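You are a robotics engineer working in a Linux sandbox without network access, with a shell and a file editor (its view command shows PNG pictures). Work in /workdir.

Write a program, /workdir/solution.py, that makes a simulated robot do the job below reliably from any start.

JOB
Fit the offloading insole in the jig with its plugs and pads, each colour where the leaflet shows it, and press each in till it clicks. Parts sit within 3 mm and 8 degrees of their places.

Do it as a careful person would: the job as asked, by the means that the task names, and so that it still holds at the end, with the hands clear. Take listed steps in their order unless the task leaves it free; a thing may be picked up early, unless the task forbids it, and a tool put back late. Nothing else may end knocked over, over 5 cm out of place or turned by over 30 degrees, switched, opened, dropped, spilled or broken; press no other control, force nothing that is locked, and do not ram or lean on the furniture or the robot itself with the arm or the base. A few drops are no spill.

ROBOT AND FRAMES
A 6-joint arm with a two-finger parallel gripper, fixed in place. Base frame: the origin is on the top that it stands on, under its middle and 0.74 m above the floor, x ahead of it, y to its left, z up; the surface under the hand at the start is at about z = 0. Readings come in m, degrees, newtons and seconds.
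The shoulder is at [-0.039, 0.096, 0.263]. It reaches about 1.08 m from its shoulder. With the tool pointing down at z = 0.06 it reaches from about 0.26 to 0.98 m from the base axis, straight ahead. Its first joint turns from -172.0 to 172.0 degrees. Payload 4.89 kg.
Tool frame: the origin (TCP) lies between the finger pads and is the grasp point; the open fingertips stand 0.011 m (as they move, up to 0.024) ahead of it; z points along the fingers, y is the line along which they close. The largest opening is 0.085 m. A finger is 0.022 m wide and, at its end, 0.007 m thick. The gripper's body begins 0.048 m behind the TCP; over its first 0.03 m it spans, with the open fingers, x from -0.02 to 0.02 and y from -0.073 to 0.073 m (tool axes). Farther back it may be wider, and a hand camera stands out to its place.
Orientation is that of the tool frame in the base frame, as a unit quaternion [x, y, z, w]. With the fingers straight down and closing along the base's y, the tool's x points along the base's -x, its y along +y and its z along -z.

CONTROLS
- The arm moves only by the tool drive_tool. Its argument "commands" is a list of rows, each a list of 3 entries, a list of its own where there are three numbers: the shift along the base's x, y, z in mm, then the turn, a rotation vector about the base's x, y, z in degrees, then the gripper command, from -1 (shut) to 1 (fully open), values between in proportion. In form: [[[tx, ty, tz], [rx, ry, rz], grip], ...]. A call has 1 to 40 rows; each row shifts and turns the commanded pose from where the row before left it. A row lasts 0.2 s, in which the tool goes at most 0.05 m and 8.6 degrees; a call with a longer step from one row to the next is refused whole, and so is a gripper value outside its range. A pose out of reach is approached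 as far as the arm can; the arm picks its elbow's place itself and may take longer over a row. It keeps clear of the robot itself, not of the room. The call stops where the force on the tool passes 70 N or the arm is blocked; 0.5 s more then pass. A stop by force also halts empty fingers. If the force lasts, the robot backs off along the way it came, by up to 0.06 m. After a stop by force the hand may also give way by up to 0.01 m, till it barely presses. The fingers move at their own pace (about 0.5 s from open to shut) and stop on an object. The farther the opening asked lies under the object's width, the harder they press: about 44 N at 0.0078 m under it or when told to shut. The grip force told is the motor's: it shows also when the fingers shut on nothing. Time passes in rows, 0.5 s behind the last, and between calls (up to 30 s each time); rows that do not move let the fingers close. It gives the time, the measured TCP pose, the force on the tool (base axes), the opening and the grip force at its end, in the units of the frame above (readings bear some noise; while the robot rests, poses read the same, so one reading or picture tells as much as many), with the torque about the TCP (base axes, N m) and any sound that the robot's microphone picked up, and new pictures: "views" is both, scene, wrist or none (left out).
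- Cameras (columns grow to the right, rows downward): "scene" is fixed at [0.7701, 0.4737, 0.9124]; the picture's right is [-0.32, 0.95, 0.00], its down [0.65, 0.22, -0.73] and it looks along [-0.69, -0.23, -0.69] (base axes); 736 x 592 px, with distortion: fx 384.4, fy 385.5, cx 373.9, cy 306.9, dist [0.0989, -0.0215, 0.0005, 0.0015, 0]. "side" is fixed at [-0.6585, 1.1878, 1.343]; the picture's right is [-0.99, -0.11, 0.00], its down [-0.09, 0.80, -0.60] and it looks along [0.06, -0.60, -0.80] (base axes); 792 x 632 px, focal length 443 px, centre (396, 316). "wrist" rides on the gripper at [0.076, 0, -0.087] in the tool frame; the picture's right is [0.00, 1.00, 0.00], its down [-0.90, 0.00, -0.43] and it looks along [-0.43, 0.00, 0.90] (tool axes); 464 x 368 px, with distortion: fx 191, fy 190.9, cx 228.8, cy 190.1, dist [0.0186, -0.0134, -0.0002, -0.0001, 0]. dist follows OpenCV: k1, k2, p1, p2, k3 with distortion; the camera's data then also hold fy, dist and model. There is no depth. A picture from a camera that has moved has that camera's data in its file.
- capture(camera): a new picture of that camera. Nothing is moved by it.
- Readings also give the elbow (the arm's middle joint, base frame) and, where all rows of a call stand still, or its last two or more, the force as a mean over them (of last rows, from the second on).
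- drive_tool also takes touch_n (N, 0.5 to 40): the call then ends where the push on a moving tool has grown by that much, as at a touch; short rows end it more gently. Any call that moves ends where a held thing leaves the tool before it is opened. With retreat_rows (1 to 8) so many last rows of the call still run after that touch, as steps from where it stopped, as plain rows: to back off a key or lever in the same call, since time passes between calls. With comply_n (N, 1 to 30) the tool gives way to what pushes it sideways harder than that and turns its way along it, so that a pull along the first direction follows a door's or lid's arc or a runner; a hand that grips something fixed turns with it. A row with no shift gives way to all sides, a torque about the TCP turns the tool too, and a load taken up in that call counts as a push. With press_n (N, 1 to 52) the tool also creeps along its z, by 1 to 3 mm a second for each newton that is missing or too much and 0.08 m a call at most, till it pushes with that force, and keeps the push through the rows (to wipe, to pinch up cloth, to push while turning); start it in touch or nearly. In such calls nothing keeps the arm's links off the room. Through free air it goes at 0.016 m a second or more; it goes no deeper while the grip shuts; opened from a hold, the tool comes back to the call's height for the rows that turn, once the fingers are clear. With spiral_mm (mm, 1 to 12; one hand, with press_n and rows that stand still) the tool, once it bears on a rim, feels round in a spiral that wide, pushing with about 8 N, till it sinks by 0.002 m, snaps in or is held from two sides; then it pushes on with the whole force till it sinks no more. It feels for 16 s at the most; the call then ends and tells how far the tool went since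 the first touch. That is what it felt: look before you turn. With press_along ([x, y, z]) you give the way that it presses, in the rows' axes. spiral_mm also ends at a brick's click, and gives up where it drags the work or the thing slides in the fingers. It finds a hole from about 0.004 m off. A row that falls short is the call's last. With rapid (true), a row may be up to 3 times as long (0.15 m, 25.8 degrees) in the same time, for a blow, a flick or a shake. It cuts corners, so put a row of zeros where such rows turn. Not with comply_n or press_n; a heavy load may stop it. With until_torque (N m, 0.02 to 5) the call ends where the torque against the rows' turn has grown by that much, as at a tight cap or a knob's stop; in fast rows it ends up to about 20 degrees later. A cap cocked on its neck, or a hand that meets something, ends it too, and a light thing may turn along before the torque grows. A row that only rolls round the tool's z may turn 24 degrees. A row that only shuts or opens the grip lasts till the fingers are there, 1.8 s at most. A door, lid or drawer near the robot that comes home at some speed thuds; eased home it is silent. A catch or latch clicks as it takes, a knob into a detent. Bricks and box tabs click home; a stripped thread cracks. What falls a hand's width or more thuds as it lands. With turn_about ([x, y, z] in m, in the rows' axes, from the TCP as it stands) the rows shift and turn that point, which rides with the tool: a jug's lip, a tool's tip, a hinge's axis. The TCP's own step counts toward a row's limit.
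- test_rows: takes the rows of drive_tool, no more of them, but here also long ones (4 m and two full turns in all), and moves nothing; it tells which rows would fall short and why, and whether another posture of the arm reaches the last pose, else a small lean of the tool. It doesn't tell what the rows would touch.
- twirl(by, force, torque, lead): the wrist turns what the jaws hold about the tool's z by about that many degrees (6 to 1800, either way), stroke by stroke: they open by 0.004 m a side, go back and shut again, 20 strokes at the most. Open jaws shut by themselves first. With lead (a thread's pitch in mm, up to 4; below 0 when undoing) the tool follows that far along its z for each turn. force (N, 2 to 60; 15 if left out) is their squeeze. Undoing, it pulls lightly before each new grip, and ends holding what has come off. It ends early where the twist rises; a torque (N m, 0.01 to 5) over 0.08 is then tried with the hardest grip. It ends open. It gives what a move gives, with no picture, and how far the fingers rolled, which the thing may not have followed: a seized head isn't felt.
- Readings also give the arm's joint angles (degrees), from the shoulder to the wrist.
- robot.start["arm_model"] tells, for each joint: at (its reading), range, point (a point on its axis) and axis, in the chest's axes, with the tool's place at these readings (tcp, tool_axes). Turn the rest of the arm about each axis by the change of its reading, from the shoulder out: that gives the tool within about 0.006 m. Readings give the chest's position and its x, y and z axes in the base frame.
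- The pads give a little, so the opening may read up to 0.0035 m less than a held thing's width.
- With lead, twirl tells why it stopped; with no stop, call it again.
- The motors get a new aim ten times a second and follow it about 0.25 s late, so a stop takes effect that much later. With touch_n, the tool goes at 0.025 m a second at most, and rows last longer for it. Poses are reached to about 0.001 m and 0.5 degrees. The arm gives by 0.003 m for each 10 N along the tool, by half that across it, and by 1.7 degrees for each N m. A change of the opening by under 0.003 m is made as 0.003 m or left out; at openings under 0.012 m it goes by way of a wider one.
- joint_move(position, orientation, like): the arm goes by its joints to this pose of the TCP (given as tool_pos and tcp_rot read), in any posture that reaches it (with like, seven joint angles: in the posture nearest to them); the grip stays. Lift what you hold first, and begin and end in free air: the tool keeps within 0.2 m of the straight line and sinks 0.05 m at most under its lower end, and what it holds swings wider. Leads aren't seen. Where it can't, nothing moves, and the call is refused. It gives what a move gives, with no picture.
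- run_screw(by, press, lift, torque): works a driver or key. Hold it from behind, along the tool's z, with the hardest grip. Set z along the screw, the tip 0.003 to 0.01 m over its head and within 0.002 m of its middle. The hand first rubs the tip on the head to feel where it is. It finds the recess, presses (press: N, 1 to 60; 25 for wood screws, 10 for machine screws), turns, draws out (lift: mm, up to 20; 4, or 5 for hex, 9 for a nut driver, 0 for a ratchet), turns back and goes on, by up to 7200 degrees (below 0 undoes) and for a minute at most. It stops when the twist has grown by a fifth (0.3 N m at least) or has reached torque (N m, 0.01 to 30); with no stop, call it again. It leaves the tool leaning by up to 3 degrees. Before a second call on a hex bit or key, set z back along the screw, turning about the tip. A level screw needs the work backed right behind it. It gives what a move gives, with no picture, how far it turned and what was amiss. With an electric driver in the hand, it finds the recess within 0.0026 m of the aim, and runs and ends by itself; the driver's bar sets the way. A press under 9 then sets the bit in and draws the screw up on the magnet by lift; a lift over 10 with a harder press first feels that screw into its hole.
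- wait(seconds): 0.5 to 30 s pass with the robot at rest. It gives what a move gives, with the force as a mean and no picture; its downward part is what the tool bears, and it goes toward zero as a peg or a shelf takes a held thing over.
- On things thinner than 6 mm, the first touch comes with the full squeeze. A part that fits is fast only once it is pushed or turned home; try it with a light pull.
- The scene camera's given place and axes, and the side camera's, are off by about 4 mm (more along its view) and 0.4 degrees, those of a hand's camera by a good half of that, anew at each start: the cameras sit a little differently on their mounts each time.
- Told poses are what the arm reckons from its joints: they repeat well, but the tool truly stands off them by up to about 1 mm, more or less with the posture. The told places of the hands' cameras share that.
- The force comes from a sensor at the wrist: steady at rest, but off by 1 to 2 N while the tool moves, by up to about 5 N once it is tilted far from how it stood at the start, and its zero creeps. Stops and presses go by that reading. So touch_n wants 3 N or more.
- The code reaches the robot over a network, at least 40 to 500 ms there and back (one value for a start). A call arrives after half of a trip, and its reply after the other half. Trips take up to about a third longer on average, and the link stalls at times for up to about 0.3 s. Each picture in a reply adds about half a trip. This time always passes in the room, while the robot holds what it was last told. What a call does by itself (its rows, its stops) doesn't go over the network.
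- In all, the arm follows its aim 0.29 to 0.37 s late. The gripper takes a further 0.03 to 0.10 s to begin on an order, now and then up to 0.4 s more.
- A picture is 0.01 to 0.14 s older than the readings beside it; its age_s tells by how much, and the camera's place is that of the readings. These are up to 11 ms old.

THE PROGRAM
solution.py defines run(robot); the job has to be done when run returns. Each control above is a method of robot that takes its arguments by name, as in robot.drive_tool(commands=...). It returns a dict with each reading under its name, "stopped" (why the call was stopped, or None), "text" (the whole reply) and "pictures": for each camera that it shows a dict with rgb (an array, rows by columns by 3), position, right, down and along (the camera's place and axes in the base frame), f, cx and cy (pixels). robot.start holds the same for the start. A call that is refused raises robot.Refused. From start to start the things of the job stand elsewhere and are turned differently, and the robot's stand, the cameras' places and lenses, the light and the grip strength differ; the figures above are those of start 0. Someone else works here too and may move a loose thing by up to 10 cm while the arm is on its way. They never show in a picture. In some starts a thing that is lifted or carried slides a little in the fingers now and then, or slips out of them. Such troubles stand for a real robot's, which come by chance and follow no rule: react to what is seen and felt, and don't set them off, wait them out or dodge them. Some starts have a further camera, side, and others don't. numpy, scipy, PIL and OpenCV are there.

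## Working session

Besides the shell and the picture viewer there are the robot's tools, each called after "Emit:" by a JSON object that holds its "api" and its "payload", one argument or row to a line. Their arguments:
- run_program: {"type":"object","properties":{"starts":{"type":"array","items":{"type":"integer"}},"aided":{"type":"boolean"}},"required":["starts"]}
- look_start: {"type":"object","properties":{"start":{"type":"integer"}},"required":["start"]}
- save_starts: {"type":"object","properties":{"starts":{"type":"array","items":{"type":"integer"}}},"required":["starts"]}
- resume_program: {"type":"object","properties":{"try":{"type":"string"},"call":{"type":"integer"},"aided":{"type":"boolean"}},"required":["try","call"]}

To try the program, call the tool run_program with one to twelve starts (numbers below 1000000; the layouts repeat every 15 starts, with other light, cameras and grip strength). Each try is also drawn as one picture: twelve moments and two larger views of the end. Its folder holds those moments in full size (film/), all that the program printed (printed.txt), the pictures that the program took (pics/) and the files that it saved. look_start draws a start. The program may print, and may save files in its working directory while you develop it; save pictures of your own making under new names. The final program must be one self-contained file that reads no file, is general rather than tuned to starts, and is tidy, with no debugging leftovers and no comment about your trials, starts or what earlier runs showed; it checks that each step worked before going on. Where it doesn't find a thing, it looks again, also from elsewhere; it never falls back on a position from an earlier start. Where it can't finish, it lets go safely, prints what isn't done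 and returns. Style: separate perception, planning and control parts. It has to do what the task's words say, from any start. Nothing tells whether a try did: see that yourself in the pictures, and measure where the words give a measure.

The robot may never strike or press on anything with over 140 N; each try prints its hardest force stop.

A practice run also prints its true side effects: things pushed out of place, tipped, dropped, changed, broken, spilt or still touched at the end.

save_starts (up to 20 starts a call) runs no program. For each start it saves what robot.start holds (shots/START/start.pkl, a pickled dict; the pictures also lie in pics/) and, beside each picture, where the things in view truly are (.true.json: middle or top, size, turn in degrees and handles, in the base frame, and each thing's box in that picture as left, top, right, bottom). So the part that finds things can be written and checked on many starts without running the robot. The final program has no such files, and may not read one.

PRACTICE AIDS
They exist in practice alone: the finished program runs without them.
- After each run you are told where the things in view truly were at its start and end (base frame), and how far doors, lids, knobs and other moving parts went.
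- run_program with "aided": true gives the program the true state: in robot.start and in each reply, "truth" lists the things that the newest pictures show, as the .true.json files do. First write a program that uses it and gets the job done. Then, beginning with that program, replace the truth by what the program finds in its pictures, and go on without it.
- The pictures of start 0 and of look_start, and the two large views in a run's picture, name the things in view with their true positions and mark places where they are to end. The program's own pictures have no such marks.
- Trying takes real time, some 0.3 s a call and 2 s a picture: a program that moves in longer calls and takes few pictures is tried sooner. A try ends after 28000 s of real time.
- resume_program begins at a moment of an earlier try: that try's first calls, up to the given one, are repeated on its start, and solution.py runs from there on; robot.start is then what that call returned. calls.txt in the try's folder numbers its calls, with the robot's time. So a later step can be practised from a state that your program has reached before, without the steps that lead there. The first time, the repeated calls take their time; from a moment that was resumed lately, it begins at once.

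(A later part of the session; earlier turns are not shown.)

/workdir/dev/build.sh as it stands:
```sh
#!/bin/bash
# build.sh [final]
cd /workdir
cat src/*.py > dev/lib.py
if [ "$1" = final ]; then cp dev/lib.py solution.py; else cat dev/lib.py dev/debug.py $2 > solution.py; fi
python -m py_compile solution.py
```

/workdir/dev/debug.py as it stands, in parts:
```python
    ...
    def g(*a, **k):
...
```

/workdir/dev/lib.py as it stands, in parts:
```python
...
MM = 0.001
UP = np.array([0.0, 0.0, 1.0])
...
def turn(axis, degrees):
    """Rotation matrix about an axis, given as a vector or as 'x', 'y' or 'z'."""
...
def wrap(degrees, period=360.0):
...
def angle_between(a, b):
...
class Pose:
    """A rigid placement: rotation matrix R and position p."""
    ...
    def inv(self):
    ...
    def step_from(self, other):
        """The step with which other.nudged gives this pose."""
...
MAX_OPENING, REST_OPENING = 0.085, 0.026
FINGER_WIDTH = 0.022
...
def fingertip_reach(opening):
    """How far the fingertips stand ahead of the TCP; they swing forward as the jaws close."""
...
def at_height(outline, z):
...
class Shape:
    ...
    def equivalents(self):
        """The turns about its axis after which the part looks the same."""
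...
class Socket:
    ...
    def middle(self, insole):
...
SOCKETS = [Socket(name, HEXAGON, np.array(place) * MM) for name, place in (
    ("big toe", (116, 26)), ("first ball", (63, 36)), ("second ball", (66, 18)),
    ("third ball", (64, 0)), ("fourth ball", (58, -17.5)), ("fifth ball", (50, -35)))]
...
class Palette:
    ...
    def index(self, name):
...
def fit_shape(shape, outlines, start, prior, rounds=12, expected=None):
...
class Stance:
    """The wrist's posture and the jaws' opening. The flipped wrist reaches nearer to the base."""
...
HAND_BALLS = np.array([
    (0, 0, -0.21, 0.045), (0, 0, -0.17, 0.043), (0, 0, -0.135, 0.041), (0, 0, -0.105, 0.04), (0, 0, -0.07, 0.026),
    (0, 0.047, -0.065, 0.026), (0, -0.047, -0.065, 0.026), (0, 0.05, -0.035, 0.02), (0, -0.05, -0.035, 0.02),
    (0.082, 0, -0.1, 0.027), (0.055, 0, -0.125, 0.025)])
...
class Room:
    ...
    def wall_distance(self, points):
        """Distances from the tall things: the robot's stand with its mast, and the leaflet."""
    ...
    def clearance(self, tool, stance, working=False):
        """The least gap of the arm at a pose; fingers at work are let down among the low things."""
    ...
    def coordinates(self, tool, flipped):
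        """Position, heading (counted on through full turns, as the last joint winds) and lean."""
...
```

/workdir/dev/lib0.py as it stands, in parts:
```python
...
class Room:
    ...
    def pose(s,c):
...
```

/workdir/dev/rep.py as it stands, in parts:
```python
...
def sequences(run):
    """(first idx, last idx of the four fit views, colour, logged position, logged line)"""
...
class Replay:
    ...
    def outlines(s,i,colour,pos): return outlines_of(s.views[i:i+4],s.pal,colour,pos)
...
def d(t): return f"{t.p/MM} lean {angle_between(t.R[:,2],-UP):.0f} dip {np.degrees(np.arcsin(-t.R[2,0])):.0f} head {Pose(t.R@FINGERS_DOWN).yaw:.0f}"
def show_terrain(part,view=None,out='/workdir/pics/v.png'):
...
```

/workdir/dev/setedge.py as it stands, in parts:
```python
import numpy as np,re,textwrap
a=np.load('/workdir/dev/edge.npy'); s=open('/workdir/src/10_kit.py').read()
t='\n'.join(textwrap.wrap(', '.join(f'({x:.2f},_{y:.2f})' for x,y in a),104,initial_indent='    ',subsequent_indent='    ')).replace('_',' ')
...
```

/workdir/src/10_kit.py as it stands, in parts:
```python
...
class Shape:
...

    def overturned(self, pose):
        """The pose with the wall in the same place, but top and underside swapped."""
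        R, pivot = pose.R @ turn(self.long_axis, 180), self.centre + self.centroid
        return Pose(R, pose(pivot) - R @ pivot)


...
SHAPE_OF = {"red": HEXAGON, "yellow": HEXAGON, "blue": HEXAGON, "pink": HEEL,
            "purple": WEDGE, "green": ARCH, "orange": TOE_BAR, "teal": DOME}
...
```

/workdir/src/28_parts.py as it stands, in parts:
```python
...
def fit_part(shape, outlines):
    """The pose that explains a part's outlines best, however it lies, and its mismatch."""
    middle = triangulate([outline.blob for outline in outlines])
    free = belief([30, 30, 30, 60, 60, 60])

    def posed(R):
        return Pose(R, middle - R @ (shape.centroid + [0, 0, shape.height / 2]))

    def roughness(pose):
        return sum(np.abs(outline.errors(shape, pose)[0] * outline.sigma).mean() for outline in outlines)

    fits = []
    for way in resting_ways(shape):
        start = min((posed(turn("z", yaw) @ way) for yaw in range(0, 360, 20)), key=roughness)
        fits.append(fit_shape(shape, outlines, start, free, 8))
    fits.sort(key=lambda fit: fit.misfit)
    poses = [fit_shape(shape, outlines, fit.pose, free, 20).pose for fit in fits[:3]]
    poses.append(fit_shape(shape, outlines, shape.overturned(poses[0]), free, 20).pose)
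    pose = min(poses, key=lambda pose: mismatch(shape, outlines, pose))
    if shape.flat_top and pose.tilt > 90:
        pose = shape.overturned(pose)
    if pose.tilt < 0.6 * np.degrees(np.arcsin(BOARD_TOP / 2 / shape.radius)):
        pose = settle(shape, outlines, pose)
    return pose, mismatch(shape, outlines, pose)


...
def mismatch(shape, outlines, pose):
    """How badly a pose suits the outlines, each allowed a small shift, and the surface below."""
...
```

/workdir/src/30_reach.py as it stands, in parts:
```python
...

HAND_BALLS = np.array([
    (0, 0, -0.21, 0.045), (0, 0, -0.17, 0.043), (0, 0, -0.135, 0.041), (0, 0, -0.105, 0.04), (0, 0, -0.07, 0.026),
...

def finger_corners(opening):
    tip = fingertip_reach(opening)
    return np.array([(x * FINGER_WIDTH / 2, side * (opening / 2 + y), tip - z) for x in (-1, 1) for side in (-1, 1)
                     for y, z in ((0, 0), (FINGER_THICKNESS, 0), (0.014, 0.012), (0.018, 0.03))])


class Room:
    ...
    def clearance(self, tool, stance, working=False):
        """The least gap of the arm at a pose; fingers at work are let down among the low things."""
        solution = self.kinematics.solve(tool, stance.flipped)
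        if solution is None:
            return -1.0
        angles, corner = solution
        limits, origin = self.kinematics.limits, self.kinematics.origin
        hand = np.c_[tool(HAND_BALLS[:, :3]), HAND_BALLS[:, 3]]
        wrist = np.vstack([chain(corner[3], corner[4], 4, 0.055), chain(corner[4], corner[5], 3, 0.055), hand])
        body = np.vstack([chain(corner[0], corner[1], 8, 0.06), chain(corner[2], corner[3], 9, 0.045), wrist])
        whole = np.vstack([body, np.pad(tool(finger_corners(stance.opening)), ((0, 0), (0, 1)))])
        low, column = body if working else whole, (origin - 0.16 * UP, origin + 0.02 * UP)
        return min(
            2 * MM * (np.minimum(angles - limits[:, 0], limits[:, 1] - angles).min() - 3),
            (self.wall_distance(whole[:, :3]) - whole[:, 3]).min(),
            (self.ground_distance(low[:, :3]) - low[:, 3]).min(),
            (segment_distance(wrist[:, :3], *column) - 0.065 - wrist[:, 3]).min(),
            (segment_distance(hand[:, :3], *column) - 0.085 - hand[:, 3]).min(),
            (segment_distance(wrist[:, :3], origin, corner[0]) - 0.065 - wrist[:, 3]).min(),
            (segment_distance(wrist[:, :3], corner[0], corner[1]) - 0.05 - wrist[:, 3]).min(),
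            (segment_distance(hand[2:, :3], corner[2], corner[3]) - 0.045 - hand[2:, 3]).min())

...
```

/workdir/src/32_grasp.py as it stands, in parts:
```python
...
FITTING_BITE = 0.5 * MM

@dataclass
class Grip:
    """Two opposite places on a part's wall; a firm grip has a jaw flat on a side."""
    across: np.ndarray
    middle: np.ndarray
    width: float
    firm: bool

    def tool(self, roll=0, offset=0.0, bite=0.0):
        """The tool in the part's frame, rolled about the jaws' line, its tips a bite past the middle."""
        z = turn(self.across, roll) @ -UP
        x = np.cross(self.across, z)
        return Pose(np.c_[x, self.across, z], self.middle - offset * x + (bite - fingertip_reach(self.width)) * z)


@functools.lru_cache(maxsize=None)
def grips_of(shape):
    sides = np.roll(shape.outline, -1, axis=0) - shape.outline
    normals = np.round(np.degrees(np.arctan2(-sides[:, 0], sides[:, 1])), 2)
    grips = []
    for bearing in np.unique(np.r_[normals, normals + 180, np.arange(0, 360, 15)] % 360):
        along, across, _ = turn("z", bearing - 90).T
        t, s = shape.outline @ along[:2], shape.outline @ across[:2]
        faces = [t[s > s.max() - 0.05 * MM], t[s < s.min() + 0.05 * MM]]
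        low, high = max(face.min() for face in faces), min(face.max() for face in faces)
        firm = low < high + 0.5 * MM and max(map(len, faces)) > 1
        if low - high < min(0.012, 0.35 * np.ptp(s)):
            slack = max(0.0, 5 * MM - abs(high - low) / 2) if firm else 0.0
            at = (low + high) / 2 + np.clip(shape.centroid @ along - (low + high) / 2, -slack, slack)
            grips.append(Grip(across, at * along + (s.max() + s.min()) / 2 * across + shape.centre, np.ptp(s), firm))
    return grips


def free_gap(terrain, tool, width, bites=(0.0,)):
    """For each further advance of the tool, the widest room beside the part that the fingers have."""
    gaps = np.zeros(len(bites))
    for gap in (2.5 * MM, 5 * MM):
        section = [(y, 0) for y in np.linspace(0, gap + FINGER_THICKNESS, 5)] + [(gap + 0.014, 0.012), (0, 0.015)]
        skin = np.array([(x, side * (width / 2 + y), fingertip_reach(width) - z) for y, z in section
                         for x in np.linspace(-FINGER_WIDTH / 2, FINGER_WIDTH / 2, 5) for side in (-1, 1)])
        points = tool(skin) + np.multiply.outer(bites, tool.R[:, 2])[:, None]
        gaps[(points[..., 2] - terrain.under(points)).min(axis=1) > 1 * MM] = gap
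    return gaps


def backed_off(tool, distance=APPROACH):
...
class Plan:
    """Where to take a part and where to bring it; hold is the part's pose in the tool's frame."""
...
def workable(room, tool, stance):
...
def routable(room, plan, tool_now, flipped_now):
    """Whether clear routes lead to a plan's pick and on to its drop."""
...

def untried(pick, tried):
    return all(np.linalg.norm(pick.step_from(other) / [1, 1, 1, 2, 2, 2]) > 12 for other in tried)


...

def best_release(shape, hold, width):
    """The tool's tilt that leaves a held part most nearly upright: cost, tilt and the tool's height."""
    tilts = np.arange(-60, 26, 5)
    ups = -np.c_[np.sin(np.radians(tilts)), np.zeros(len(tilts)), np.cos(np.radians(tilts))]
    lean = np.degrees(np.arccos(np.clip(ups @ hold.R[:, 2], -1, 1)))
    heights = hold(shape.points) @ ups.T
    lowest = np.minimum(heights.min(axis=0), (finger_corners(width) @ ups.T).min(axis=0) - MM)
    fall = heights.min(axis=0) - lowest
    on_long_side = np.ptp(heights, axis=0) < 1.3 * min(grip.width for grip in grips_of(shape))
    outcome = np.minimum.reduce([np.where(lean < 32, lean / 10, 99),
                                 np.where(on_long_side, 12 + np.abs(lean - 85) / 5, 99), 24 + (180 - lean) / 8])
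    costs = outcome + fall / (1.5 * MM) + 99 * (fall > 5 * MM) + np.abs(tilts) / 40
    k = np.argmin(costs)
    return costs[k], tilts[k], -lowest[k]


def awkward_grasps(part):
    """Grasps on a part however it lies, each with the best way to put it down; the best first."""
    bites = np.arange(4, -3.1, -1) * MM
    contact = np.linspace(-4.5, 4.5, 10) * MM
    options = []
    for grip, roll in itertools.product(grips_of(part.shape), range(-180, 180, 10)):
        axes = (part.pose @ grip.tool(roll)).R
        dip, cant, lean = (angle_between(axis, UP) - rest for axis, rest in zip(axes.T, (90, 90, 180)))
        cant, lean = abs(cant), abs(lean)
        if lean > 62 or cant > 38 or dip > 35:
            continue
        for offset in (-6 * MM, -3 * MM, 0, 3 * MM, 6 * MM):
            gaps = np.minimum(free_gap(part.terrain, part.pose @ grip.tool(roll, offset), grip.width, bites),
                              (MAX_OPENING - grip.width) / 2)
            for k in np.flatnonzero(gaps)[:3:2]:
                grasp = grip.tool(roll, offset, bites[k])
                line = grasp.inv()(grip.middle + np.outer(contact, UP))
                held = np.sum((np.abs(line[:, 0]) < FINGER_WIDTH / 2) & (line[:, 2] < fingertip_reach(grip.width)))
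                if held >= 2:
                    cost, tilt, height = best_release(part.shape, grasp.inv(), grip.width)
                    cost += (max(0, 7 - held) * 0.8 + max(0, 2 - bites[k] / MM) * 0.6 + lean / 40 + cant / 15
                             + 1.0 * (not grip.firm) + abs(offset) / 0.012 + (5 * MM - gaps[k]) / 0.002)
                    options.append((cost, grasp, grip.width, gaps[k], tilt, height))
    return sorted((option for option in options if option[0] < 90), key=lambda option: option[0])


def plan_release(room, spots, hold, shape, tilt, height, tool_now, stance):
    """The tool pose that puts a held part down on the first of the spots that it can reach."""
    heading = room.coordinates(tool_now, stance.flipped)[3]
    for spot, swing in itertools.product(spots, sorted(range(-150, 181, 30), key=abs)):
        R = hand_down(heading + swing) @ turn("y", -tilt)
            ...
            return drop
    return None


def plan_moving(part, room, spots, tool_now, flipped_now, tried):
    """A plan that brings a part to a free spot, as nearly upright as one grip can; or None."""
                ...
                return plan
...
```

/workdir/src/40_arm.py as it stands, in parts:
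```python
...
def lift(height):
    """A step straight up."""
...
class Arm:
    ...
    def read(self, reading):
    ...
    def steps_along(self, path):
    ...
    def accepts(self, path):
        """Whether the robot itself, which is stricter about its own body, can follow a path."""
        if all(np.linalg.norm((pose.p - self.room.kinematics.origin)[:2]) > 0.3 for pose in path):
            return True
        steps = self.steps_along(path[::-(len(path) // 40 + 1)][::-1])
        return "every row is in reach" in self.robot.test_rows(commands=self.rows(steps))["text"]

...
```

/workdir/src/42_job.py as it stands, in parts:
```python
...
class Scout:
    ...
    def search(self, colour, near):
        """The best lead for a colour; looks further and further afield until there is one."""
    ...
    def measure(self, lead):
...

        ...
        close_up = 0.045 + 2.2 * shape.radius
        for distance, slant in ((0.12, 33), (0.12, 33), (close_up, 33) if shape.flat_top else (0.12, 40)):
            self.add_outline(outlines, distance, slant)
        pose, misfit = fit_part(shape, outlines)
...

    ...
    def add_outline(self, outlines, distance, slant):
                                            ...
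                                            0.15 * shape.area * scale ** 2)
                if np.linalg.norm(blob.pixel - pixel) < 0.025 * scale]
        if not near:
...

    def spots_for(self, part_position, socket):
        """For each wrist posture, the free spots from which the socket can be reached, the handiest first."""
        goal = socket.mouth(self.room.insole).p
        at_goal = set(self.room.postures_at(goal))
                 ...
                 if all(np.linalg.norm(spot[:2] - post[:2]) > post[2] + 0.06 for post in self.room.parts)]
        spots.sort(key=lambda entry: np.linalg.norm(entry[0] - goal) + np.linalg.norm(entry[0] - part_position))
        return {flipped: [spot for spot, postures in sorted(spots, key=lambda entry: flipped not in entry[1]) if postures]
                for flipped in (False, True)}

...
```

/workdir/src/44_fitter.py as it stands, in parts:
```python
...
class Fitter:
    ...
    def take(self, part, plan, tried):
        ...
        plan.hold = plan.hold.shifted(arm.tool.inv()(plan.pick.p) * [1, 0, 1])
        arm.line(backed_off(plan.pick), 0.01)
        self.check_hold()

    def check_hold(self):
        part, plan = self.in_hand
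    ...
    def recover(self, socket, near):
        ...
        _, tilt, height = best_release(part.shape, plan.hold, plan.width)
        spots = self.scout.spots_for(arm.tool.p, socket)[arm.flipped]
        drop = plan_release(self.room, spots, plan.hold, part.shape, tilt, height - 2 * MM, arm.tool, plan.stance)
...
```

```bash
cd /workdir; cp -r src src_016; python3 - <<'E'
import re
def sub(f, a, b):
    s=open(f).read(); assert s.count(a)==1,(f,a,s.count(a)); open(f,'w').write(s.replace(a,b))
f='src/32_grasp.py'
s=open(f).read()
i,j=s.index('@dataclass\nclass Grip'),s.index('def free_gap')
s=s[:i]+'''@dataclass
class Grip:
    """Two opposite places on a part, with points that each jaw should cover.

    A firm grip has a jaw flat on a side; skew is how far the two places are from facing each other.
    """
    across: np.ndarray
    entry: np.ndarray
    middle: np.ndarray
    width: float
    contacts: np.ndarray
    firm: bool = True
    skew: float = 0.0

    def tool(self, roll=0, offset=0.0, bite=0.0):
        """The tool in the part's frame, rolled about the jaws' line, its tips a bite past the middle."""
        z = turn(self.across, roll) @ self.entry
        x = np.cross(self.across, z)
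        return Pose(np.c_[x, self.across, z], self.middle - offset * x + (bite - fingertip_reach(self.width)) * z)

    def covered(self, tool):
        """The share of its points that the worse placed jaw has on its pad."""
        x, _, z = tool.inv()(self.contacts).transpose(2, 0, 1)
        return np.mean((np.abs(x) < FINGER_WIDTH / 2 - MM) & (z < fingertip_reach(self.width)), axis=1).min()


@functools.lru_cache(maxsize=None)
def wall_grips(shape):
    sides = np.roll(shape.outline, -1, axis=0) - shape.outline
    normals = np.round(np.degrees(np.arctan2(-sides[:, 0], sides[:, 1])), 2)
    wall = np.outer(np.linspace(shape.LEAD_IN, shape.WALL_TOP, 10), UP)
    grips = []
    for bearing in np.unique(np.r_[normals, normals + 180, np.arange(0, 360, 15)] % 360):
        along, across, _ = turn("z", bearing - 90).T
        t, s = shape.outline @ along[:2], shape.outline @ across[:2]
        faces = [t[s > s.max() - 0.05 * MM], t[s < s.min() + 0.05 * MM]]
        low, high = max(face.min() for face in faces), min(face.max() for face in faces)
        firm = low < high + 0.5 * MM and max(map(len, faces)) > 1
        skew = np.degrees(np.arctan2(max(0.0, low - high), np.ptp(s)))
        if skew < 12:
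            slack = max(0.0, 5 * MM - abs(high - low) / 2) if firm else 0.0
            at = (low + high) / 2 + np.clip(shape.centroid @ along - (low + high) / 2, -slack, slack)
            contacts = np.array([np.clip(at, face.min(), face.max()) * along + end * across + wall
                                 for face, end in zip(faces, (s.max(), s.min()))])
            grips.append(Grip(across, -UP, contacts.mean(axis=(0, 1)), np.ptp(s), contacts, firm, skew))
    return grips


def face_grips(shape):
    """Grips by the top and the underside, for a part that lies on its side."""
    a = np.radians(np.arange(0, 360, 36))
    patch = (5.5 * MM if shape.flat_top else 2 * MM) * np.c_[np.cos(a), np.sin(a)]
    contacts = np.array([at_height(patch, 0), at_height(patch, shape.height)])
    return [Grip(side * UP, shape.long_axis, shape.height / 2 * UP, shape.height, contacts) for side in (-1, 1)]


def least_width(shape):
    return min(grip.width for grip in wall_grips(shape))


'''+s[j:]
i,j=s.index('def untried'),s.index('def best_release')
s=s[:i]+'''def misgivings(pick, width, failed):
    """The cost of a pick for being like those of plans that failed, in its grip or in its very pose."""
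    alike = [plan.pick for plan in failed if abs(plan.width - width) < 1.5 * MM]
    return sum(3 + 6 * (np.linalg.norm(pick.step_from(other) / [1, 1, 1, 2, 2, 2]) < 12) for other in alike)


def plan_fitting(part, socket, room, tool_now, flipped_now, failed):
    """A straight grip from above on an upright part that also reaches its socket, or None."""
    mouth, narrowest = socket.mouth(room.insole), least_width(part.shape)
    options = []
    for grip, flipped in itertools.product(wall_grips(part.shape), (False, True)):
        grasp = grip.tool(bite=FITTING_BITE)
        pick = part.pose @ grasp
        gap, doubt = free_gap(part.terrain, pick, grip.width)[0], misgivings(pick, grip.width, failed)
        stance = Stance(flipped, grip.width + 2 * gap)
        if grip.firm and grip.width < 1.12 * narrowest and gap and doubt < 18 and workable(room, pick, stance):
            for equivalent in part.shape.equivalents():
                drop = mouth @ equivalent @ grasp
                now, at_pick, at_drop = (room.coordinates(tool, flipped)[3] for tool in (tool_now, pick, drop))
                behind_camera = np.linalg.norm((drop([0.08, 0, 0]) - room.insole.p)[:2])
                cost = (abs(at_pick - now) / 200 + abs(at_drop - at_pick) / 100 + behind_camera / 0.08
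                        + (grip.width - narrowest - gap) / MM + doubt + 8 * (flipped != flipped_now))
                options.append((cost, Plan(pick, drop, (equivalent @ grasp).inv() @ equivalent, grip.width, stance)))
    options.sort(key=lambda option: option[0])
    return next((plan for _, plan in options
                 if workable(room, plan.drop, plan.stance) and routable(room, plan, tool_now, flipped_now)), None)


'''+s[j:]
s=s.replace("1.3 * min(grip.width for grip in grips_of(shape))","1.3 * least_width(shape)")
i,j=s.index('def awkward_grasps'),s.index('def plan_release')
s=s[:i]+'''def awkward_grasps(part):
    """Grasps on a part however it lies, each with its cost and the best way to put the part down."""
    bites = np.arange(4, -3.1, -1) * MM
    for grip, roll in itertools.product(wall_grips(part.shape) + face_grips(part.shape), range(-180, 180, 10)):
        axes = (part.pose @ grip.tool(roll)).R
        dip, cant, lean = (angle_between(axis, UP) - rest for axis, rest in zip(axes.T, (90, 90, 180)))
        cant, lean = abs(cant), abs(lean)
        if lean > 62 or cant > 38 or dip > 35:
            continue
        for offset in (-6 * MM, -3 * MM, 0, 3 * MM, 6 * MM):
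            gaps = np.minimum(free_gap(part.terrain, part.pose @ grip.tool(roll, offset), grip.width, bites),
                              (MAX_OPENING - grip.width) / 2)
            for k in np.flatnonzero(gaps)[:3:2]:
                grasp = grip.tool(roll, offset, bites[k])
                covered = grip.covered(grasp)
                if covered >= 0.2:
                    cost, tilt, height = best_release(part.shape, grasp.inv(), grip.width)
                    cost += (8 * max(0, 0.7 - covered) + 0.6 * max(0, 2 - bites[k] / MM) + lean / 40 + cant / 15
                             + (not grip.firm) + grip.skew / 5 + abs(offset) / 0.012 + (5 * MM - gaps[k]) / 0.002)
                    if cost < 90:
                        yield cost, grasp, grip.width, gaps[k], tilt, height


'''+s[j:]
i=s.index('def plan_moving')
s=s[:i]+'''def plan_moving(part, room, spots, tool_now, flipped_now, failed):
    """A plan that brings a part to a free spot, as nearly upright as one grip can; or None."""
    options = [(cost + misgivings(part.pose @ grasp, width, failed) + 2.5 * (flipped != flipped_now),
                Stance(flipped, width + 2 * gap), grasp, width, tilt, height)
               for cost, grasp, width, gap, tilt, height in awkward_grasps(part) for flipped in (False, True)]
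    for _, stance, grasp, width, tilt, height in sorted(options, key=lambda option: option[0]):
        pick = part.pose @ grasp
        if workable(room, pick, stance):
            drop = plan_release(room, spots[stance.flipped], grasp.inv(), part.shape, tilt, height, pick, stance)
            plan = Plan(pick, drop, grasp.inv(), width, stance)
            if drop is not None and routable(room, plan, tool_now, flipped_now):
                return plan
    return None
'''
open(f,'w').write(s)

f='src/40_arm.py'
sub(f,'''        if all(np.linalg.norm((pose.p - self.room.kinematics.origin)[:2]) > 0.3 for pose in path):
            return True
        steps = self.steps_along(path[::-(len(path) // 40 + 1)][::-1])
''','''        steps = self.steps_along(path[::-(len(path) // 40 + 1)][::-1]) or [lift(0)]
''')
f='src/42_job.py'
sub(f,'''        for distance, slant in ((0.12, 33), (0.12, 33), (close_up, 33) if shape.flat_top else (0.12, 40)):
''','''        whole = max(0.12, 0.1 + shape.radius)
        for distance, slant in ((whole, 33), (whole, 33), (close_up, 33) if shape.flat_top else (whole, 40)):
''')
sub(f,"< 0.025 * scale]","< (0.017 + shape.radius) * scale]")
sub(f,'''        spots.sort(key=lambda entry: np.linalg.norm(entry[0] - goal) + np.linalg.norm(entry[0] - part_position))
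''','''        spots.sort(key=lambda entry: (np.linalg.norm(entry[0] - part_position) < 0.04,
                                      np.linalg.norm(entry[0] - goal) + np.linalg.norm(entry[0] - part_position)))
''')
f='src/44_fitter.py'
s=open(f).read().replace('tried','failed').replace('a pick that fails is noted as failed','a plan that fails in this is added to the failed ones')
open(f,'w').write(s)
sub(f,"failed.append(plan.pick)","failed.append(plan)")
sub(f,'''        failed.pop()
''','')
sub(f,'''        arm.line(backed_off(plan.pick), 0.01)
        self.check_hold()
''','''        arm.line(backed_off(plan.pick), 0.01)
        self.check_hold()
        failed.pop()
''')
E
dev/build.sh; cd dev; grep -n "grips_of" *.py | head; cat lab.py | head -40
cat > t13.py <<'E'
from rep import *
import time
for run,idxs,name in (('016_start10',(10,32),'big toe'),('016_start1',(122,),'arch')):
    R=Replay(run); sock=[s for s in SOCKETS if s.name==name][0]
    for i,c,p,line in sequences(R.run):
        if i in idxs:
            part,mis=R.part(i,c,p); print(line); t=time.time(); g=sorted(awkward_grasps(part),key=lambda o:o[0]); print(len(g),time.time()-t)
            for o in g[:6]: print('  ',round(o[0],1),d(part.pose@o[1]),round(o[2]/MM,1))
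            failed=[]
            for k in range(4):
                t=time.time(); r=plan_moving(part,R.room,R.scout.spots_for(part.position,sock),*R.now(i+3),failed)
                print(' plan',r and f"{d(r.pick)} -> {d(r.drop)} w {r.width/MM:.1f} open {r.stance.opening/MM:.1f} flipped {r.stance.flipped} result tilt {(r.drop@r.hold).tilt:.0f}",round(time.time()-t,1))
                if r: failed.append(r)
E
python3 t13.py
```

```text
t12.py:8:    narrow=min(g.width for g in grips_of(part.shape))
t12.py:9:    for g in grips_of(part.shape):
t_kin.py:11:    G=grips_of(sh); print(c,len(G),[(round(np.degrees(np.arctan2(g.across[1],g.across[0]))),round(g.width/MM,1),(g.middle[:2]-sh.centroid[:2])/MM) for g in G if g.firm and g.across[1]>0 and g.width<1.12*min(x.width for x in G)][:4])
"""lab.py "[(run,idx,colour),..]" : picture with the colour's mask outlined"""
from rl import *
tiles=[]; cache={}
for run,i,col in eval(sys.argv[1]):
    if run not in cache: cache[run]=load(run)
    log,views,pal,ins=cache[run]; v=views[i]
    im=np.ascontiguousarray(v.rgb.astype(np.uint8)); m=pal.mask(v,col)
    cs,_=cv2.findContours(m,cv2.RETR_LIST,cv2.CHAIN_APPROX_NONE); cv2.drawContours(im,cs,-1,(0,255,0),1)
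    cv2.putText(im,f"{run} {i} {log[i]['tag']}",(3,14),0,.45,(255,0,0),1); tiles.append(im)
while len(tiles)%4: tiles.append(tiles[0]*0)
cv2.imwrite('/workdir/pics/v.png',np.vstack([np.hstack(tiles[i:i+4]) for i in range(0,len(tiles),4)])[...,::-1])
[  79.3 # 14] fit red [404.75 -57.27   6.8 ] yaw -62.4 tilt 88.6 misfit 0.42 low -0.4
16 0.27280092239379883
   10.1 [419.7  -50.06  25.39] lean 49 dip -49 head 27 16.2
   10.9 [423.86 -47.92  23.27] lean 59 dip -59 head 27 16.2
   11.2 [422.49 -48.66  25.83] lean 59 dip -59 head 27 16.2
   11.7 [416.61 -51.66  27.99] lean 39 dip -39 head 27 16.2
   12.0 [413.15 -53.44  29.94] lean 29 dip 29 head -153 16.2
   18.5 [404.15 -58.04  33.53] lean 2 dip 1 head 117 10.5
 plan [406.86 -63.4   33.43] lean 2 dip 1 head 117 -> [283.38 -25.97  41.95] lean 0 dip -0 head 117 w 10.5 open 20.5 flipped True result tilt 90 0.6
 plan [406.86 -63.4   33.43] lean 2 dip -1 head -63 -> [283.38 -25.97  41.95] lean 0 dip -0 head -63 w 10.5 open 20.5 flipped True result tilt 90 0.7
 plan [406.86 -63.4   33.43] lean 2 dip 1 head 117 -> [283.38 -25.97  41.95] lean 0 dip -0 head 117 w 10.5 open 20.5 flipped True result tilt 90 0.7
 plan [406.86 -63.4   33.43] lean 2 dip -1 head -63 -> [283.38 -25.97  41.95] lean 0 dip -0 head -63 w 10.5 open 20.5 flipped True result tilt 90 0.7
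[ 240.2 # 36] fit red [404.83 -57.19   6.71] yaw -63.1 tilt 88.3 misfit 1.03 low -0.4
14 0.2797093391418457
   10.1 [419.43 -49.56  25.41] lean 48 dip -48 head 27 16.2
   10.9 [423.62 -47.42  23.31] lean 58 dip -58 head 27 16.2
   11.6 [416.32 -51.14  27.98] lean 38 dip -38 head 27 16.2
   12.4 [422.21 -48.13  25.86] lean 58 dip -58 head 27 16.2
   18.6 [403.83 -57.52  33.44] lean 2 dip 0 head -63 10.5
   18.6 [403.83 -57.52  33.44] lean 2 dip -0 head 117 10.5
 plan None 0.6
 plan None 0.6
 plan None 0.6
 plan None 0.6
[1143.6 #126] fit green [322.71 399.03   9.7 ] yaw -79.4 tilt 90.3 misfit 0.71 low -0.1
154 0.2813878059387207
   14.3 [319.68 398.04  29.38] lean 2 dip -2 head -84 17.0
   14.3 [319.68 397.97  31.38] lean 2 dip -2 head -84 17.0
   14.3 [319.68 398.04  29.38] lean 2 dip 2 head 96 17.0
   14.3 [319.68 397.97  31.38] lean 2 dip 2 head 96 17.0
   14.5 [319.35 401.46  29.2 ] lean 8 dip 8 head -84 17.0
   14.5 [319.31 401.73  31.18] lean 8 dip 8 head -84 17.0
 plan [319.68 398.04  29.38] lean 2 dip -2 head -84 -> [358.22 330.01  30.03] lean 0 dip -0 head -84 w 17.0 open 22.0 flipped False result tilt 90 0.5
 plan [319.68 398.04  29.38] lean 2 dip 2 head 96 -> [358.22 330.01  30.03] lean 0 dip -0 head 96 w 17.0 open 22.0 flipped False result tilt 90 0.6
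 plan [319.02 404.79  28.43] lean 18 dip 18 head -84 -> [358.22 330.01  34.31] lean 0 dip -0 head -84 w 17.0 open 22.0 flipped False result tilt 90 0.6
 plan [319.02 404.79  28.43] lean 18 dip -18 head 96 -> [358.22 330.01  34.31] lean 0 dip -0 head 96 w 17.0 open 22.0 flipped False result tilt 90 0.7
```

```bash
cd /workdir/dev; cat > t14.py <<'E'
from rep import *
R=Replay('016_start10'); sock=SOCKETS[0]
print('leaflet',R.room.leaflet.p,R.room.leaflet.yaw,'insole',R.room.insole.p,R.room.insole.yaw)
ims=[]
for i,c,p,line in sequences(R.run):
    if i in (32,):
        part,mis=R.part(i,c,p); print(line, 'in leaflet frame',R.room.leaflet.inv()(part.position)/MM); g=sorted(awkward_grasps(part),key=lambda o:o[0])
        for o in g:
            pick=part.pose@o[1]; print(round(o[0],1),d(pick),round(o[2]/MM,1),o[3],[[round(float(R.room.clearance(t,Stance(f,o[2]+2*o[3]),True)),3) for t in (pick,backed_off(pick))] for f in (0,1)], R.room.wall_distance(pick(HAND_BALLS[:,:3])).min().round(3))
        im=show_terrain(part,R.views[i],None)
        a=cv2.resize(R.views[i].rgb.astype(np.uint8)[...,::-1],(716,568)); b=cv2.resize(R.views[i+3].rgb.astype(np.uint8)[...,::-1],(716,568))
        cv2.imwrite('/workdir/pics/v.png',cv2.resize(np.vstack([im[:,:1432],np.hstack([a,b])]),None,fx=.75,fy=.75))
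E
python3 t14.py; grep -nE "fit red|move " ../runs/016_start10/printed.txt | cut -c1-230 | head
```

```text
leaflet [0.43 0.2  0.  ] -91.1 insole [0.22 0.23 0.02] -90.14974479353627
[ 240.2 # 36] fit red [404.83 -57.19   6.71] yaw -63.1 tilt 88.3 misfit 1.03 low -0.4 in leaflet frame [258.73 -22.74   6.71]
10.1 [419.43 -49.56  25.41] lean 48 dip -48 head 27 16.2 0.0025 [[-0.095, -0.088], [-0.095, -0.088]] -0.032
10.9 [423.62 -47.42  23.31] lean 58 dip -58 head 27 16.2 0.005 [[-0.095, -0.095], [-0.095, -0.095]] -0.05
11.6 [416.32 -51.14  27.98] lean 38 dip -38 head 27 16.2 0.0025 [[-0.053, -0.055], [-0.084, -0.08]] 0.004
12.4 [422.21 -48.13  25.86] lean 58 dip -58 head 27 16.2 0.0025 [[-0.097, -0.094], [-0.097, -0.094]] -0.052
18.6 [403.83 -57.52  33.44] lean 2 dip 0 head -63 10.5 0.005 [[-0.003, 0.011], [-0.003, 0.011]] 0.017
18.6 [403.83 -57.52  33.44] lean 2 dip -0 head 117 10.5 0.005 [[-0.003, 0.011], [-0.003, 0.011]] 0.017
18.8 [402.46 -54.85  33.42] lean 2 dip 0 head -63 10.5 0.005 [[-0.004, 0.012], [-0.004, 0.012]] 0.016
18.8 [405.2  -60.19  33.46] lean 2 dip 0 head -63 10.5 0.005 [[-0.001, 0.01], [-0.001, 0.01]] 0.019
18.8 [405.2  -60.19  33.46] lean 2 dip -0 head 117 10.5 0.005 [[-0.001, 0.01], [-0.001, 0.01]] 0.019
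18.8 [402.46 -54.85  33.42] lean 2 dip -0 head 117 10.5 0.005 [[-0.004, 0.012], [-0.004, 0.012]] 0.016
19.9 [401.09 -52.18  33.4 ] lean 2 dip 0 head -63 10.5 0.005 [[-0.002, 0.013], [-0.002, 0.013]] 0.018
19.9 [406.57 -62.86  33.48] lean 2 dip 0 head -63 10.5 0.005 [[0.002, 0.009], [0.002, 0.009]] 0.022
19.9 [406.57 -62.86  33.48] lean 2 dip -0 head 117 10.5 0.005 [[0.002, 0.009], [0.002, 0.009]] 0.022
19.9 [401.09 -52.18  33.4 ] lean 2 dip -0 head 117 10.5 0.005 [[-0.002, 0.013], [-0.002, 0.013]] 0.018
9:[  79.3 # 14] fit red [404.75 -57.27   6.8 ] yaw -62.4 tilt 88.6 misfit 0.42 low -0.4
11:[  79.3 # 14]   move None
14:[ 104.5 # 18] fit red [240.69 601.63  13.31] yaw 95.9 tilt 0.0 misfit 0.27 low 7.8
17:[ 104.5 # 18]   move [240.69 601.63  33.11] lean 0 dip -0 head 36 -> [232.3 539.7  33. ] lean 0 dip -0 head 36 w 14.0 open 24.0 flipped False hold [ 0.   0.  19.8] result tilt 0
21:[ 156.6 # 22] fit red [232.58 539.9   13.21] yaw -83.7 tilt 0.0 misfit 0.29 low 7.7
32:[ 215.9 # 31] fit red [404.82 -56.97   7.14] yaw 118.6 tilt 89.8 misfit 1.05 low 0.0
34:[ 215.9 # 31]   move None
37:[ 240.2 # 36] fit red [404.83 -57.19   6.71] yaw -63.1 tilt 88.3 misfit 1.03 low -0.4
41:[ 240.2 # 36]   move [409.63 -61.92  31.28] lean 23 dip -18 head 30 -> [361.3  129.91  33.73] lean 15 dip -15 head 90 w 15.6 open 25.6 flipped True hold [-6.    0.   24.76] result tilt 85
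45:[ 284.7 # 40] fit red [363.77 129.2    6.85] yaw -176.9 tilt 89.7 misfit 0.44 low -0.4
```

View /workdir/pics/v.png

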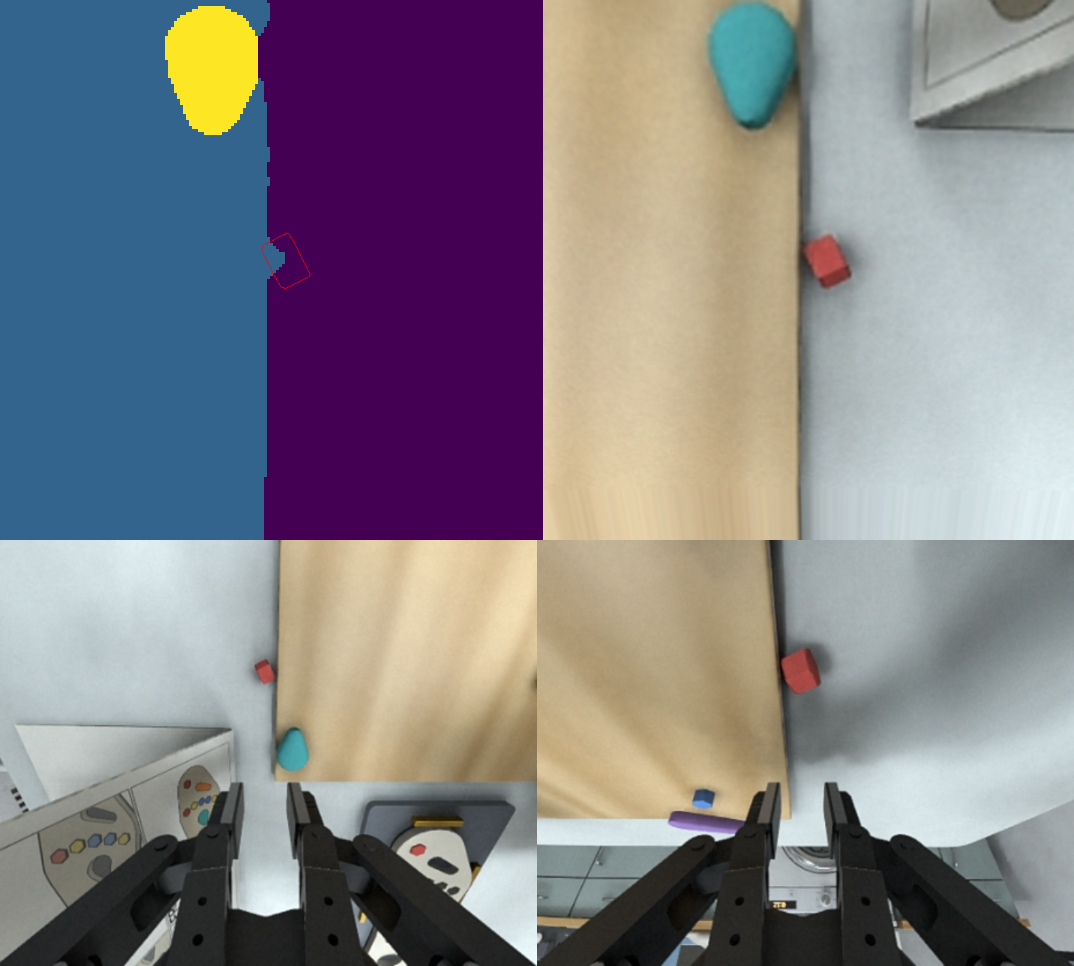

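```bash
cd /workdir; python3 - <<'E'
def sub(f, a, b):
    s=open(f).read(); assert s.count(a)==1,(f,a,s.count(a)); open(f,'w').write(s.replace(a,b))
f='src/30_reach.py'
s=open(f).read()
i,j=s.index('HAND_BALLS = '),s.index('def finger_corners')
s=s[:i]+'''@functools.lru_cache(maxsize=64)
def hand_balls(opening):
    """Balls that cover the hand's body, its camera and the fingers' links (tool frame)."""
    body = [(0, 0, -0.21, 0.045), (0, 0, -0.17, 0.043), (0, 0, -0.135, 0.041), (0, 0, -0.105, 0.04),
            (0, 0, -0.07, 0.026), (0.082, 0, -0.1, 0.027), (0.055, 0, -0.125, 0.025)]
    links = [(0.042 + 0.06 * opening, -0.065, 0.026), (0.026 + 0.3 * opening, -0.035, 0.02)]
    return np.array(body + [(0, side * y, z, radius) for y, z, radius in links for side in (-1, 1)])


'''+s[j:]
open(f,'w').write(s)
sub(f,"        hand = np.c_[tool(HAND_BALLS[:, :3]), HAND_BALLS[:, 3]]\n","        balls = hand_balls(stance.opening)\n        hand = np.c_[tool(balls[:, :3]), balls[:, 3]]\n")
sub('src/32_grasp.py',"np.arange(4, -3.1, -1)","np.arange(4, -4.1, -1)")
E
dev/build.sh; cd dev; python3 t13.py | grep -E "fit|plan"; cat show.py | head -20; cat held.py
```

```text
[  79.3 # 14] fit red [404.75 -57.27   6.8 ] yaw -62.4 tilt 88.6 misfit 0.42 low -0.4
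 plan [404.15 -58.04  33.53] lean 2 dip 1 head 117 -> [280.68 -20.61  41.95] lean 0 dip -0 head 117 w 10.5 open 20.5 flipped True result tilt 90 0.6
 plan [404.15 -58.04  33.53] lean 2 dip -1 head -63 -> [280.68 -20.61  41.95] lean 0 dip -0 head -63 w 10.5 open 20.5 flipped True result tilt 90 0.6
 plan [404.15 -58.04  33.53] lean 2 dip 1 head 117 -> [280.68 -20.61  41.95] lean 0 dip -0 head 117 w 10.5 open 20.5 flipped True result tilt 90 0.6
 plan [404.15 -58.04  33.53] lean 2 dip -1 head -63 -> [280.68 -20.61  41.95] lean 0 dip -0 head -63 w 10.5 open 20.5 flipped True result tilt 90 0.6
[ 240.2 # 36] fit red [404.83 -57.19   6.71] yaw -63.1 tilt 88.3 misfit 1.03 low -0.4
 plan [403.83 -57.52  33.44] lean 2 dip 0 head -63 -> [280.68 -20.61  41.95] lean 0 dip -0 head -63 w 10.5 open 20.5 flipped True result tilt 90 0.6
 plan [403.83 -57.52  33.44] lean 2 dip -0 head 117 -> [280.68 -20.61  41.95] lean 0 dip -0 head 117 w 10.5 open 20.5 flipped True result tilt 90 0.6
 plan [403.83 -57.52  33.44] lean 2 dip 0 head -63 -> [280.68 -20.61  41.95] lean 0 dip -0 head -63 w 10.5 open 20.5 flipped True result tilt 90 0.6
 plan [403.83 -57.52  33.44] lean 2 dip -0 head 117 -> [280.68 -20.61  41.95] lean 0 dip -0 head 117 w 10.5 open 20.5 flipped True result tilt 90 0.6
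[1143.6 #126] fit green [322.71 399.03   9.7 ] yaw -79.4 tilt 90.3 misfit 0.71 low -0.1
 plan [319.68 398.04  29.38] lean 2 dip -2 head -84 -> [358.22 330.01  30.03] lean 0 dip -0 head -84 w 17.0 open 22.0 flipped False result tilt 90 0.6
 plan [319.68 398.04  29.38] lean 2 dip 2 head 96 -> [358.22 330.01  30.03] lean 0 dip -0 head 96 w 17.0 open 22.0 flipped False result tilt 90 0.6
 plan [319.02 404.79  28.43] lean 18 dip 18 head -84 -> [358.22 330.01  34.31] lean 0 dip -0 head -84 w 17.0 open 22.0 flipped False result tilt 90 0.6
 plan [319.02 404.79  28.43] lean 18 dip -18 head 96 -> [358.22 330.01  34.31] lean 0 dip -0 head 96 w 17.0 open 22.0 flipped False result tilt 90 0.6
import pickle,sys,cv2,numpy as np
def show(log,idx,out,scale=2,cols=2,crop=None):
    ims=[]
    for i in idx:
        im=log[i]['pic']['rgb'][...,::-1]
        if crop: im=im[crop[1]:crop[3],crop[0]:crop[2]]
        if log[i]['tag']=='leaf': im=im[::-1,::-1]
        im=cv2.resize(im,None,fx=scale,fy=scale,interpolation=cv2.INTER_CUBIC)
        cv2.putText(im,f"{i} {log[i]['tag']}",(3,14),0,0.5,(0,0,255),1)
        ims.append(im)
    while len(ims)%cols: ims.append(ims[0]*0)
    cv2.imwrite(out,np.vstack([np.hstack(ims[i:i+cols]) for i in range(0,len(ims),cols)]))
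if __name__=='__main__':
    log=pickle.load(open(sys.argv[1]+'/log.pkl','rb'))
    show(log,eval(sys.argv[2]),'pics/v.png',*[eval(a) for a in sys.argv[3:]])
import sys; sys.path.insert(0,'/workdir/dev')
from rl import *
import lib, cv2, numpy as np
from lib import *
run=sys.argv[1]; items=eval(sys.argv[2])
log,views,palette,insole=load(run)
tiles=[]
for i,col in items:
    v=views[i]; sh=SHAPE_OF[col]; h=Pose(*log[i]['hold'])
    c=v.project((v.tool@h)(sh.centre)); r=int(28+sh.radius*2200); S=420//(2*r)+1
    x0,y0=int(c[0]-r),int(c[1]-r)
    img=np.pad(v.rgb,((99,99),(99,99),(0,0)))[y0+99:y0+99+2*r,x0+99:x0+99+2*r]
    img=cv2.resize((255*(img/255)**.7).astype(np.uint8),None,fx=S,fy=S,interpolation=cv2.INTER_CUBIC)
    raw=img.copy()
    clutter=rim_mask(v,insole) if log[i]['tag']=='aim' else 0
    f=fit_held(v,sh,h,clutter)
    for pose,colr in ((h,(0,255,0)),(f,(255,0,255))):
        if pose is None: continue
        hull=cv2.convexHull(np.float32(v.project((v.tool@pose)(sh.points))))[:,0]
        cv2.polylines(img,[np.int32(((hull-[x0,y0]+.5)*S-.5)*16)],True,colr,1,cv2.LINE_AA,4)
    cv2.putText(img,f"{i} {log[i]['tag']} {np.round(f.step_from(h),1) if f else None}",(2,12),0,.4,(255,255,255),1)
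    tiles.append(np.vstack([cv2.resize(raw,(380,380)),cv2.resize(img,(380,380))]))
cv2.imwrite('/workdir/pics/v.png',np.hstack(tiles)[...,::-1])
```

```bash
cd /workdir; python3 - <<'E'
def sub(f, a, b):
    s=open(f).read(); assert s.count(a)==1,(f,a,s.count(a)); open(f,'w').write(s.replace(a,b))
sub('src/10_kit.py','''    def overturned(self, pose):
        """The pose with the wall in the same place, but top and underside swapped."""
        R, pivot = pose.R @ turn(self.long_axis, 180), self.centre + self.centroid
        return Pose(R, pose(pivot) - R @ pivot)
''','''    def half_turned(self, pose, axis):
        R, pivot = pose.R @ turn(axis, 180), self.centre + self.centroid
        return Pose(R, pose(pivot) - R @ pivot)

    def overturned(self, pose):
        """The pose with the wall in the same place, but top and underside swapped."""
        return self.half_turned(pose, self.long_axis)
''')
sub('src/28_parts.py','''    poses.append(fit_shape(shape, outlines, shape.overturned(poses[0]), free, 20).pose)
    pose = min(poses, key=lambda pose: mismatch(shape, outlines, pose))
''','''    pose = min(poses, key=lambda pose: mismatch(shape, outlines, pose))
    axes = [shape.long_axis] + ([] if shape.flat_top else [UP, np.cross(UP, shape.long_axis)])
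    poses = [pose] + [fit_shape(shape, outlines, shape.half_turned(pose, axis), free, 20).pose for axis in axes]
    pose = min(poses, key=lambda pose: mismatch(shape, outlines, pose))
''')
sub('src/42_job.py','''    def spots_for(self, part_position, socket):
        """For each wrist posture, the free spots from which the socket can be reached, the handiest first."""
''','''    def spots_for(self, places, socket):
        """For each wrist posture, the free spots from which the socket can be reached, the handiest first.

        The places are those where the part has lain, the present one last; spots there are avoided.
        """
''')
sub('src/42_job.py','''        spots.sort(key=lambda entry: (np.linalg.norm(entry[0] - part_position) < 0.04,
                                      np.linalg.norm(entry[0] - goal) + np.linalg.norm(entry[0] - part_position)))
''','''        spots.sort(key=lambda entry: (np.sum(np.linalg.norm(entry[0] - places, axis=1) < 0.04),
                                      np.linalg.norm(entry[0] - goal) + np.linalg.norm(entry[0] - places[-1])))
''')
f='src/44_fitter.py'
sub(f,"near, failed, nudged = socket.mouth(self.room.insole).p, [], False","near, places, failed, nudged = socket.mouth(self.room.insole).p, [], [], False")
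sub(f,"                plan = plan_moving(part, self.room, self.scout.spots_for(part.position, socket), *now, failed)","                places.append(part.position)\n                plan = plan_moving(part, self.room, self.scout.spots_for(places, socket), *now, failed)")
sub(f,"self.scout.spots_for(arm.tool.p, socket)","self.scout.spots_for([arm.tool.p], socket)")
E
dev/build.sh; cat runs/01[456]_start*/printed.txt | grep "trying again" | sed 's/^[^:]*: //; s/(.*//; s/the [a-z]* part/the X part/' | sort | uniq -c | sort -rn
cd dev; cat > t15.py <<'E'
from rep import *
import time,sys
for run in sys.argv[1:]:
    R=Replay(run)
    for i,c,p,line in sequences(run):
        m=re.search(r'yaw (\S+) tilt (\S+) misfit (\S+)',line); yaw,tilt,mis=map(float,m.groups())
        sh=SHAPE_OF[c]
        if sh.flat_top: continue
        try: o=R.outlines(i,c,p); pose,m2=fit_part(sh,o)
        except Exception as e: print(run,i,c,'ERR',e); continue
        flag=np.linalg.norm(pose(sh.centre)-p)>1.5*MM or abs(pose.tilt-tilt)>5 or abs(wrap(pose.yaw-yaw))>5
        if flag or m2>0.9: print(run,i,c,'DIFF' if flag else '',p/MM,yaw,tilt,mis,'->',pose(sh.centre)/MM,round(pose.yaw,1),round(pose.tilt,1),round(m2,2))
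E
(python3 t15.py 014_start0 014_start4 015_start13 015_start14 015_start5 > /tmp/a.txt &  python3 t15.py 016_start1 016_start6 016_start10 016_start11 > /tmp/b.txt; wait); cat /tmp/a.txt /tmp/b.txt
```

```text
     15 the part has shifted in the fingers; trying again
     10 the X part wasn't gripped; trying again
      5 the X part isn't where it was; trying again
      4 there is no room to grip the X part; trying again
      4 the arm didn't get there 
      4 the X part slipped; trying again
      2 what was seen doesn't match the X part; trying again
      2 the part doesn't enter its pocket; trying again
      2 the X part is out of sight; trying again
014_start0 103 orange  [244.5  624.01  13.68] -140.3 0.0 1.03 -> [244.5  624.01  13.68] -140.3 0.0 1.03
014_start4 113 orange  [ 933.02 -168.25   13.44] -27.7 0.0 0.96 -> [ 933.02 -168.25   13.44] -27.7 0.0 0.96
015_start13 115 green DIFF [843.55 290.46   9.77] -46.2 87.6 2.58 -> [844.92 288.27   9.66] 126.7 88.2 0.54
015_start13 119 green DIFF [844.91 288.35   9.41] 126.7 88.5 0.56 -> [844.78 287.78  10.65] 135.5 116.1 2.75
015_start13 129 orange  [640.36 316.89  13.64] -53.5 0.0 1.12 -> [640.36 316.89  13.64] -53.5 0.0 1.12
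015_start5 85 orange  [302.2  889.85  13.49] -30.2 0.0 1.25 -> [302.2  889.85  13.49] -30.2 0.0 1.25
015_start5 89 orange  [254.46 778.88  13.59] -33.9 0.0 0.92 -> [254.46 778.88  13.59] -33.9 0.0 0.92
016_start1 103 purple DIFF [ 306.26 -145.77   14.18] -173.2 20.9 4.06 -> [ 307.65 -145.84   13.47] 4.2 0.0 0.37
016_start1 160 green  [327.55 426.95   9.89] -83.0 96.4 0.95 -> [327.55 426.95   9.89] -83.0 96.4 0.95
016_start1 172 orange  [214.43 642.11  13.56] 47.4 0.0 1.1 -> [214.43 642.11  13.56] 47.4 0.0 1.1
016_start1 180 orange  [229.26 484.97  13.44] 50.7 0.0 1.05 -> [229.26 484.97  13.44] 50.7 0.0 1.05
016_start6 76 green  [ 768.97 -433.1    10.57] 92.3 176.5 1.05 -> [ 768.97 -433.1    10.57] 92.3 176.5 1.05
016_start6 90 orange  [ 920.98 -207.53   13.44] 85.1 0.0 1.08 -> [ 920.98 -207.53   13.44] 85.1 0.0 1.08
016_start11 170 orange DIFF [ 370.44 -730.4    15.1 ] 22.7 92.8 1.48 -> [ 370.38 -729.59   14.95] -156.1 91.1 0.75
```

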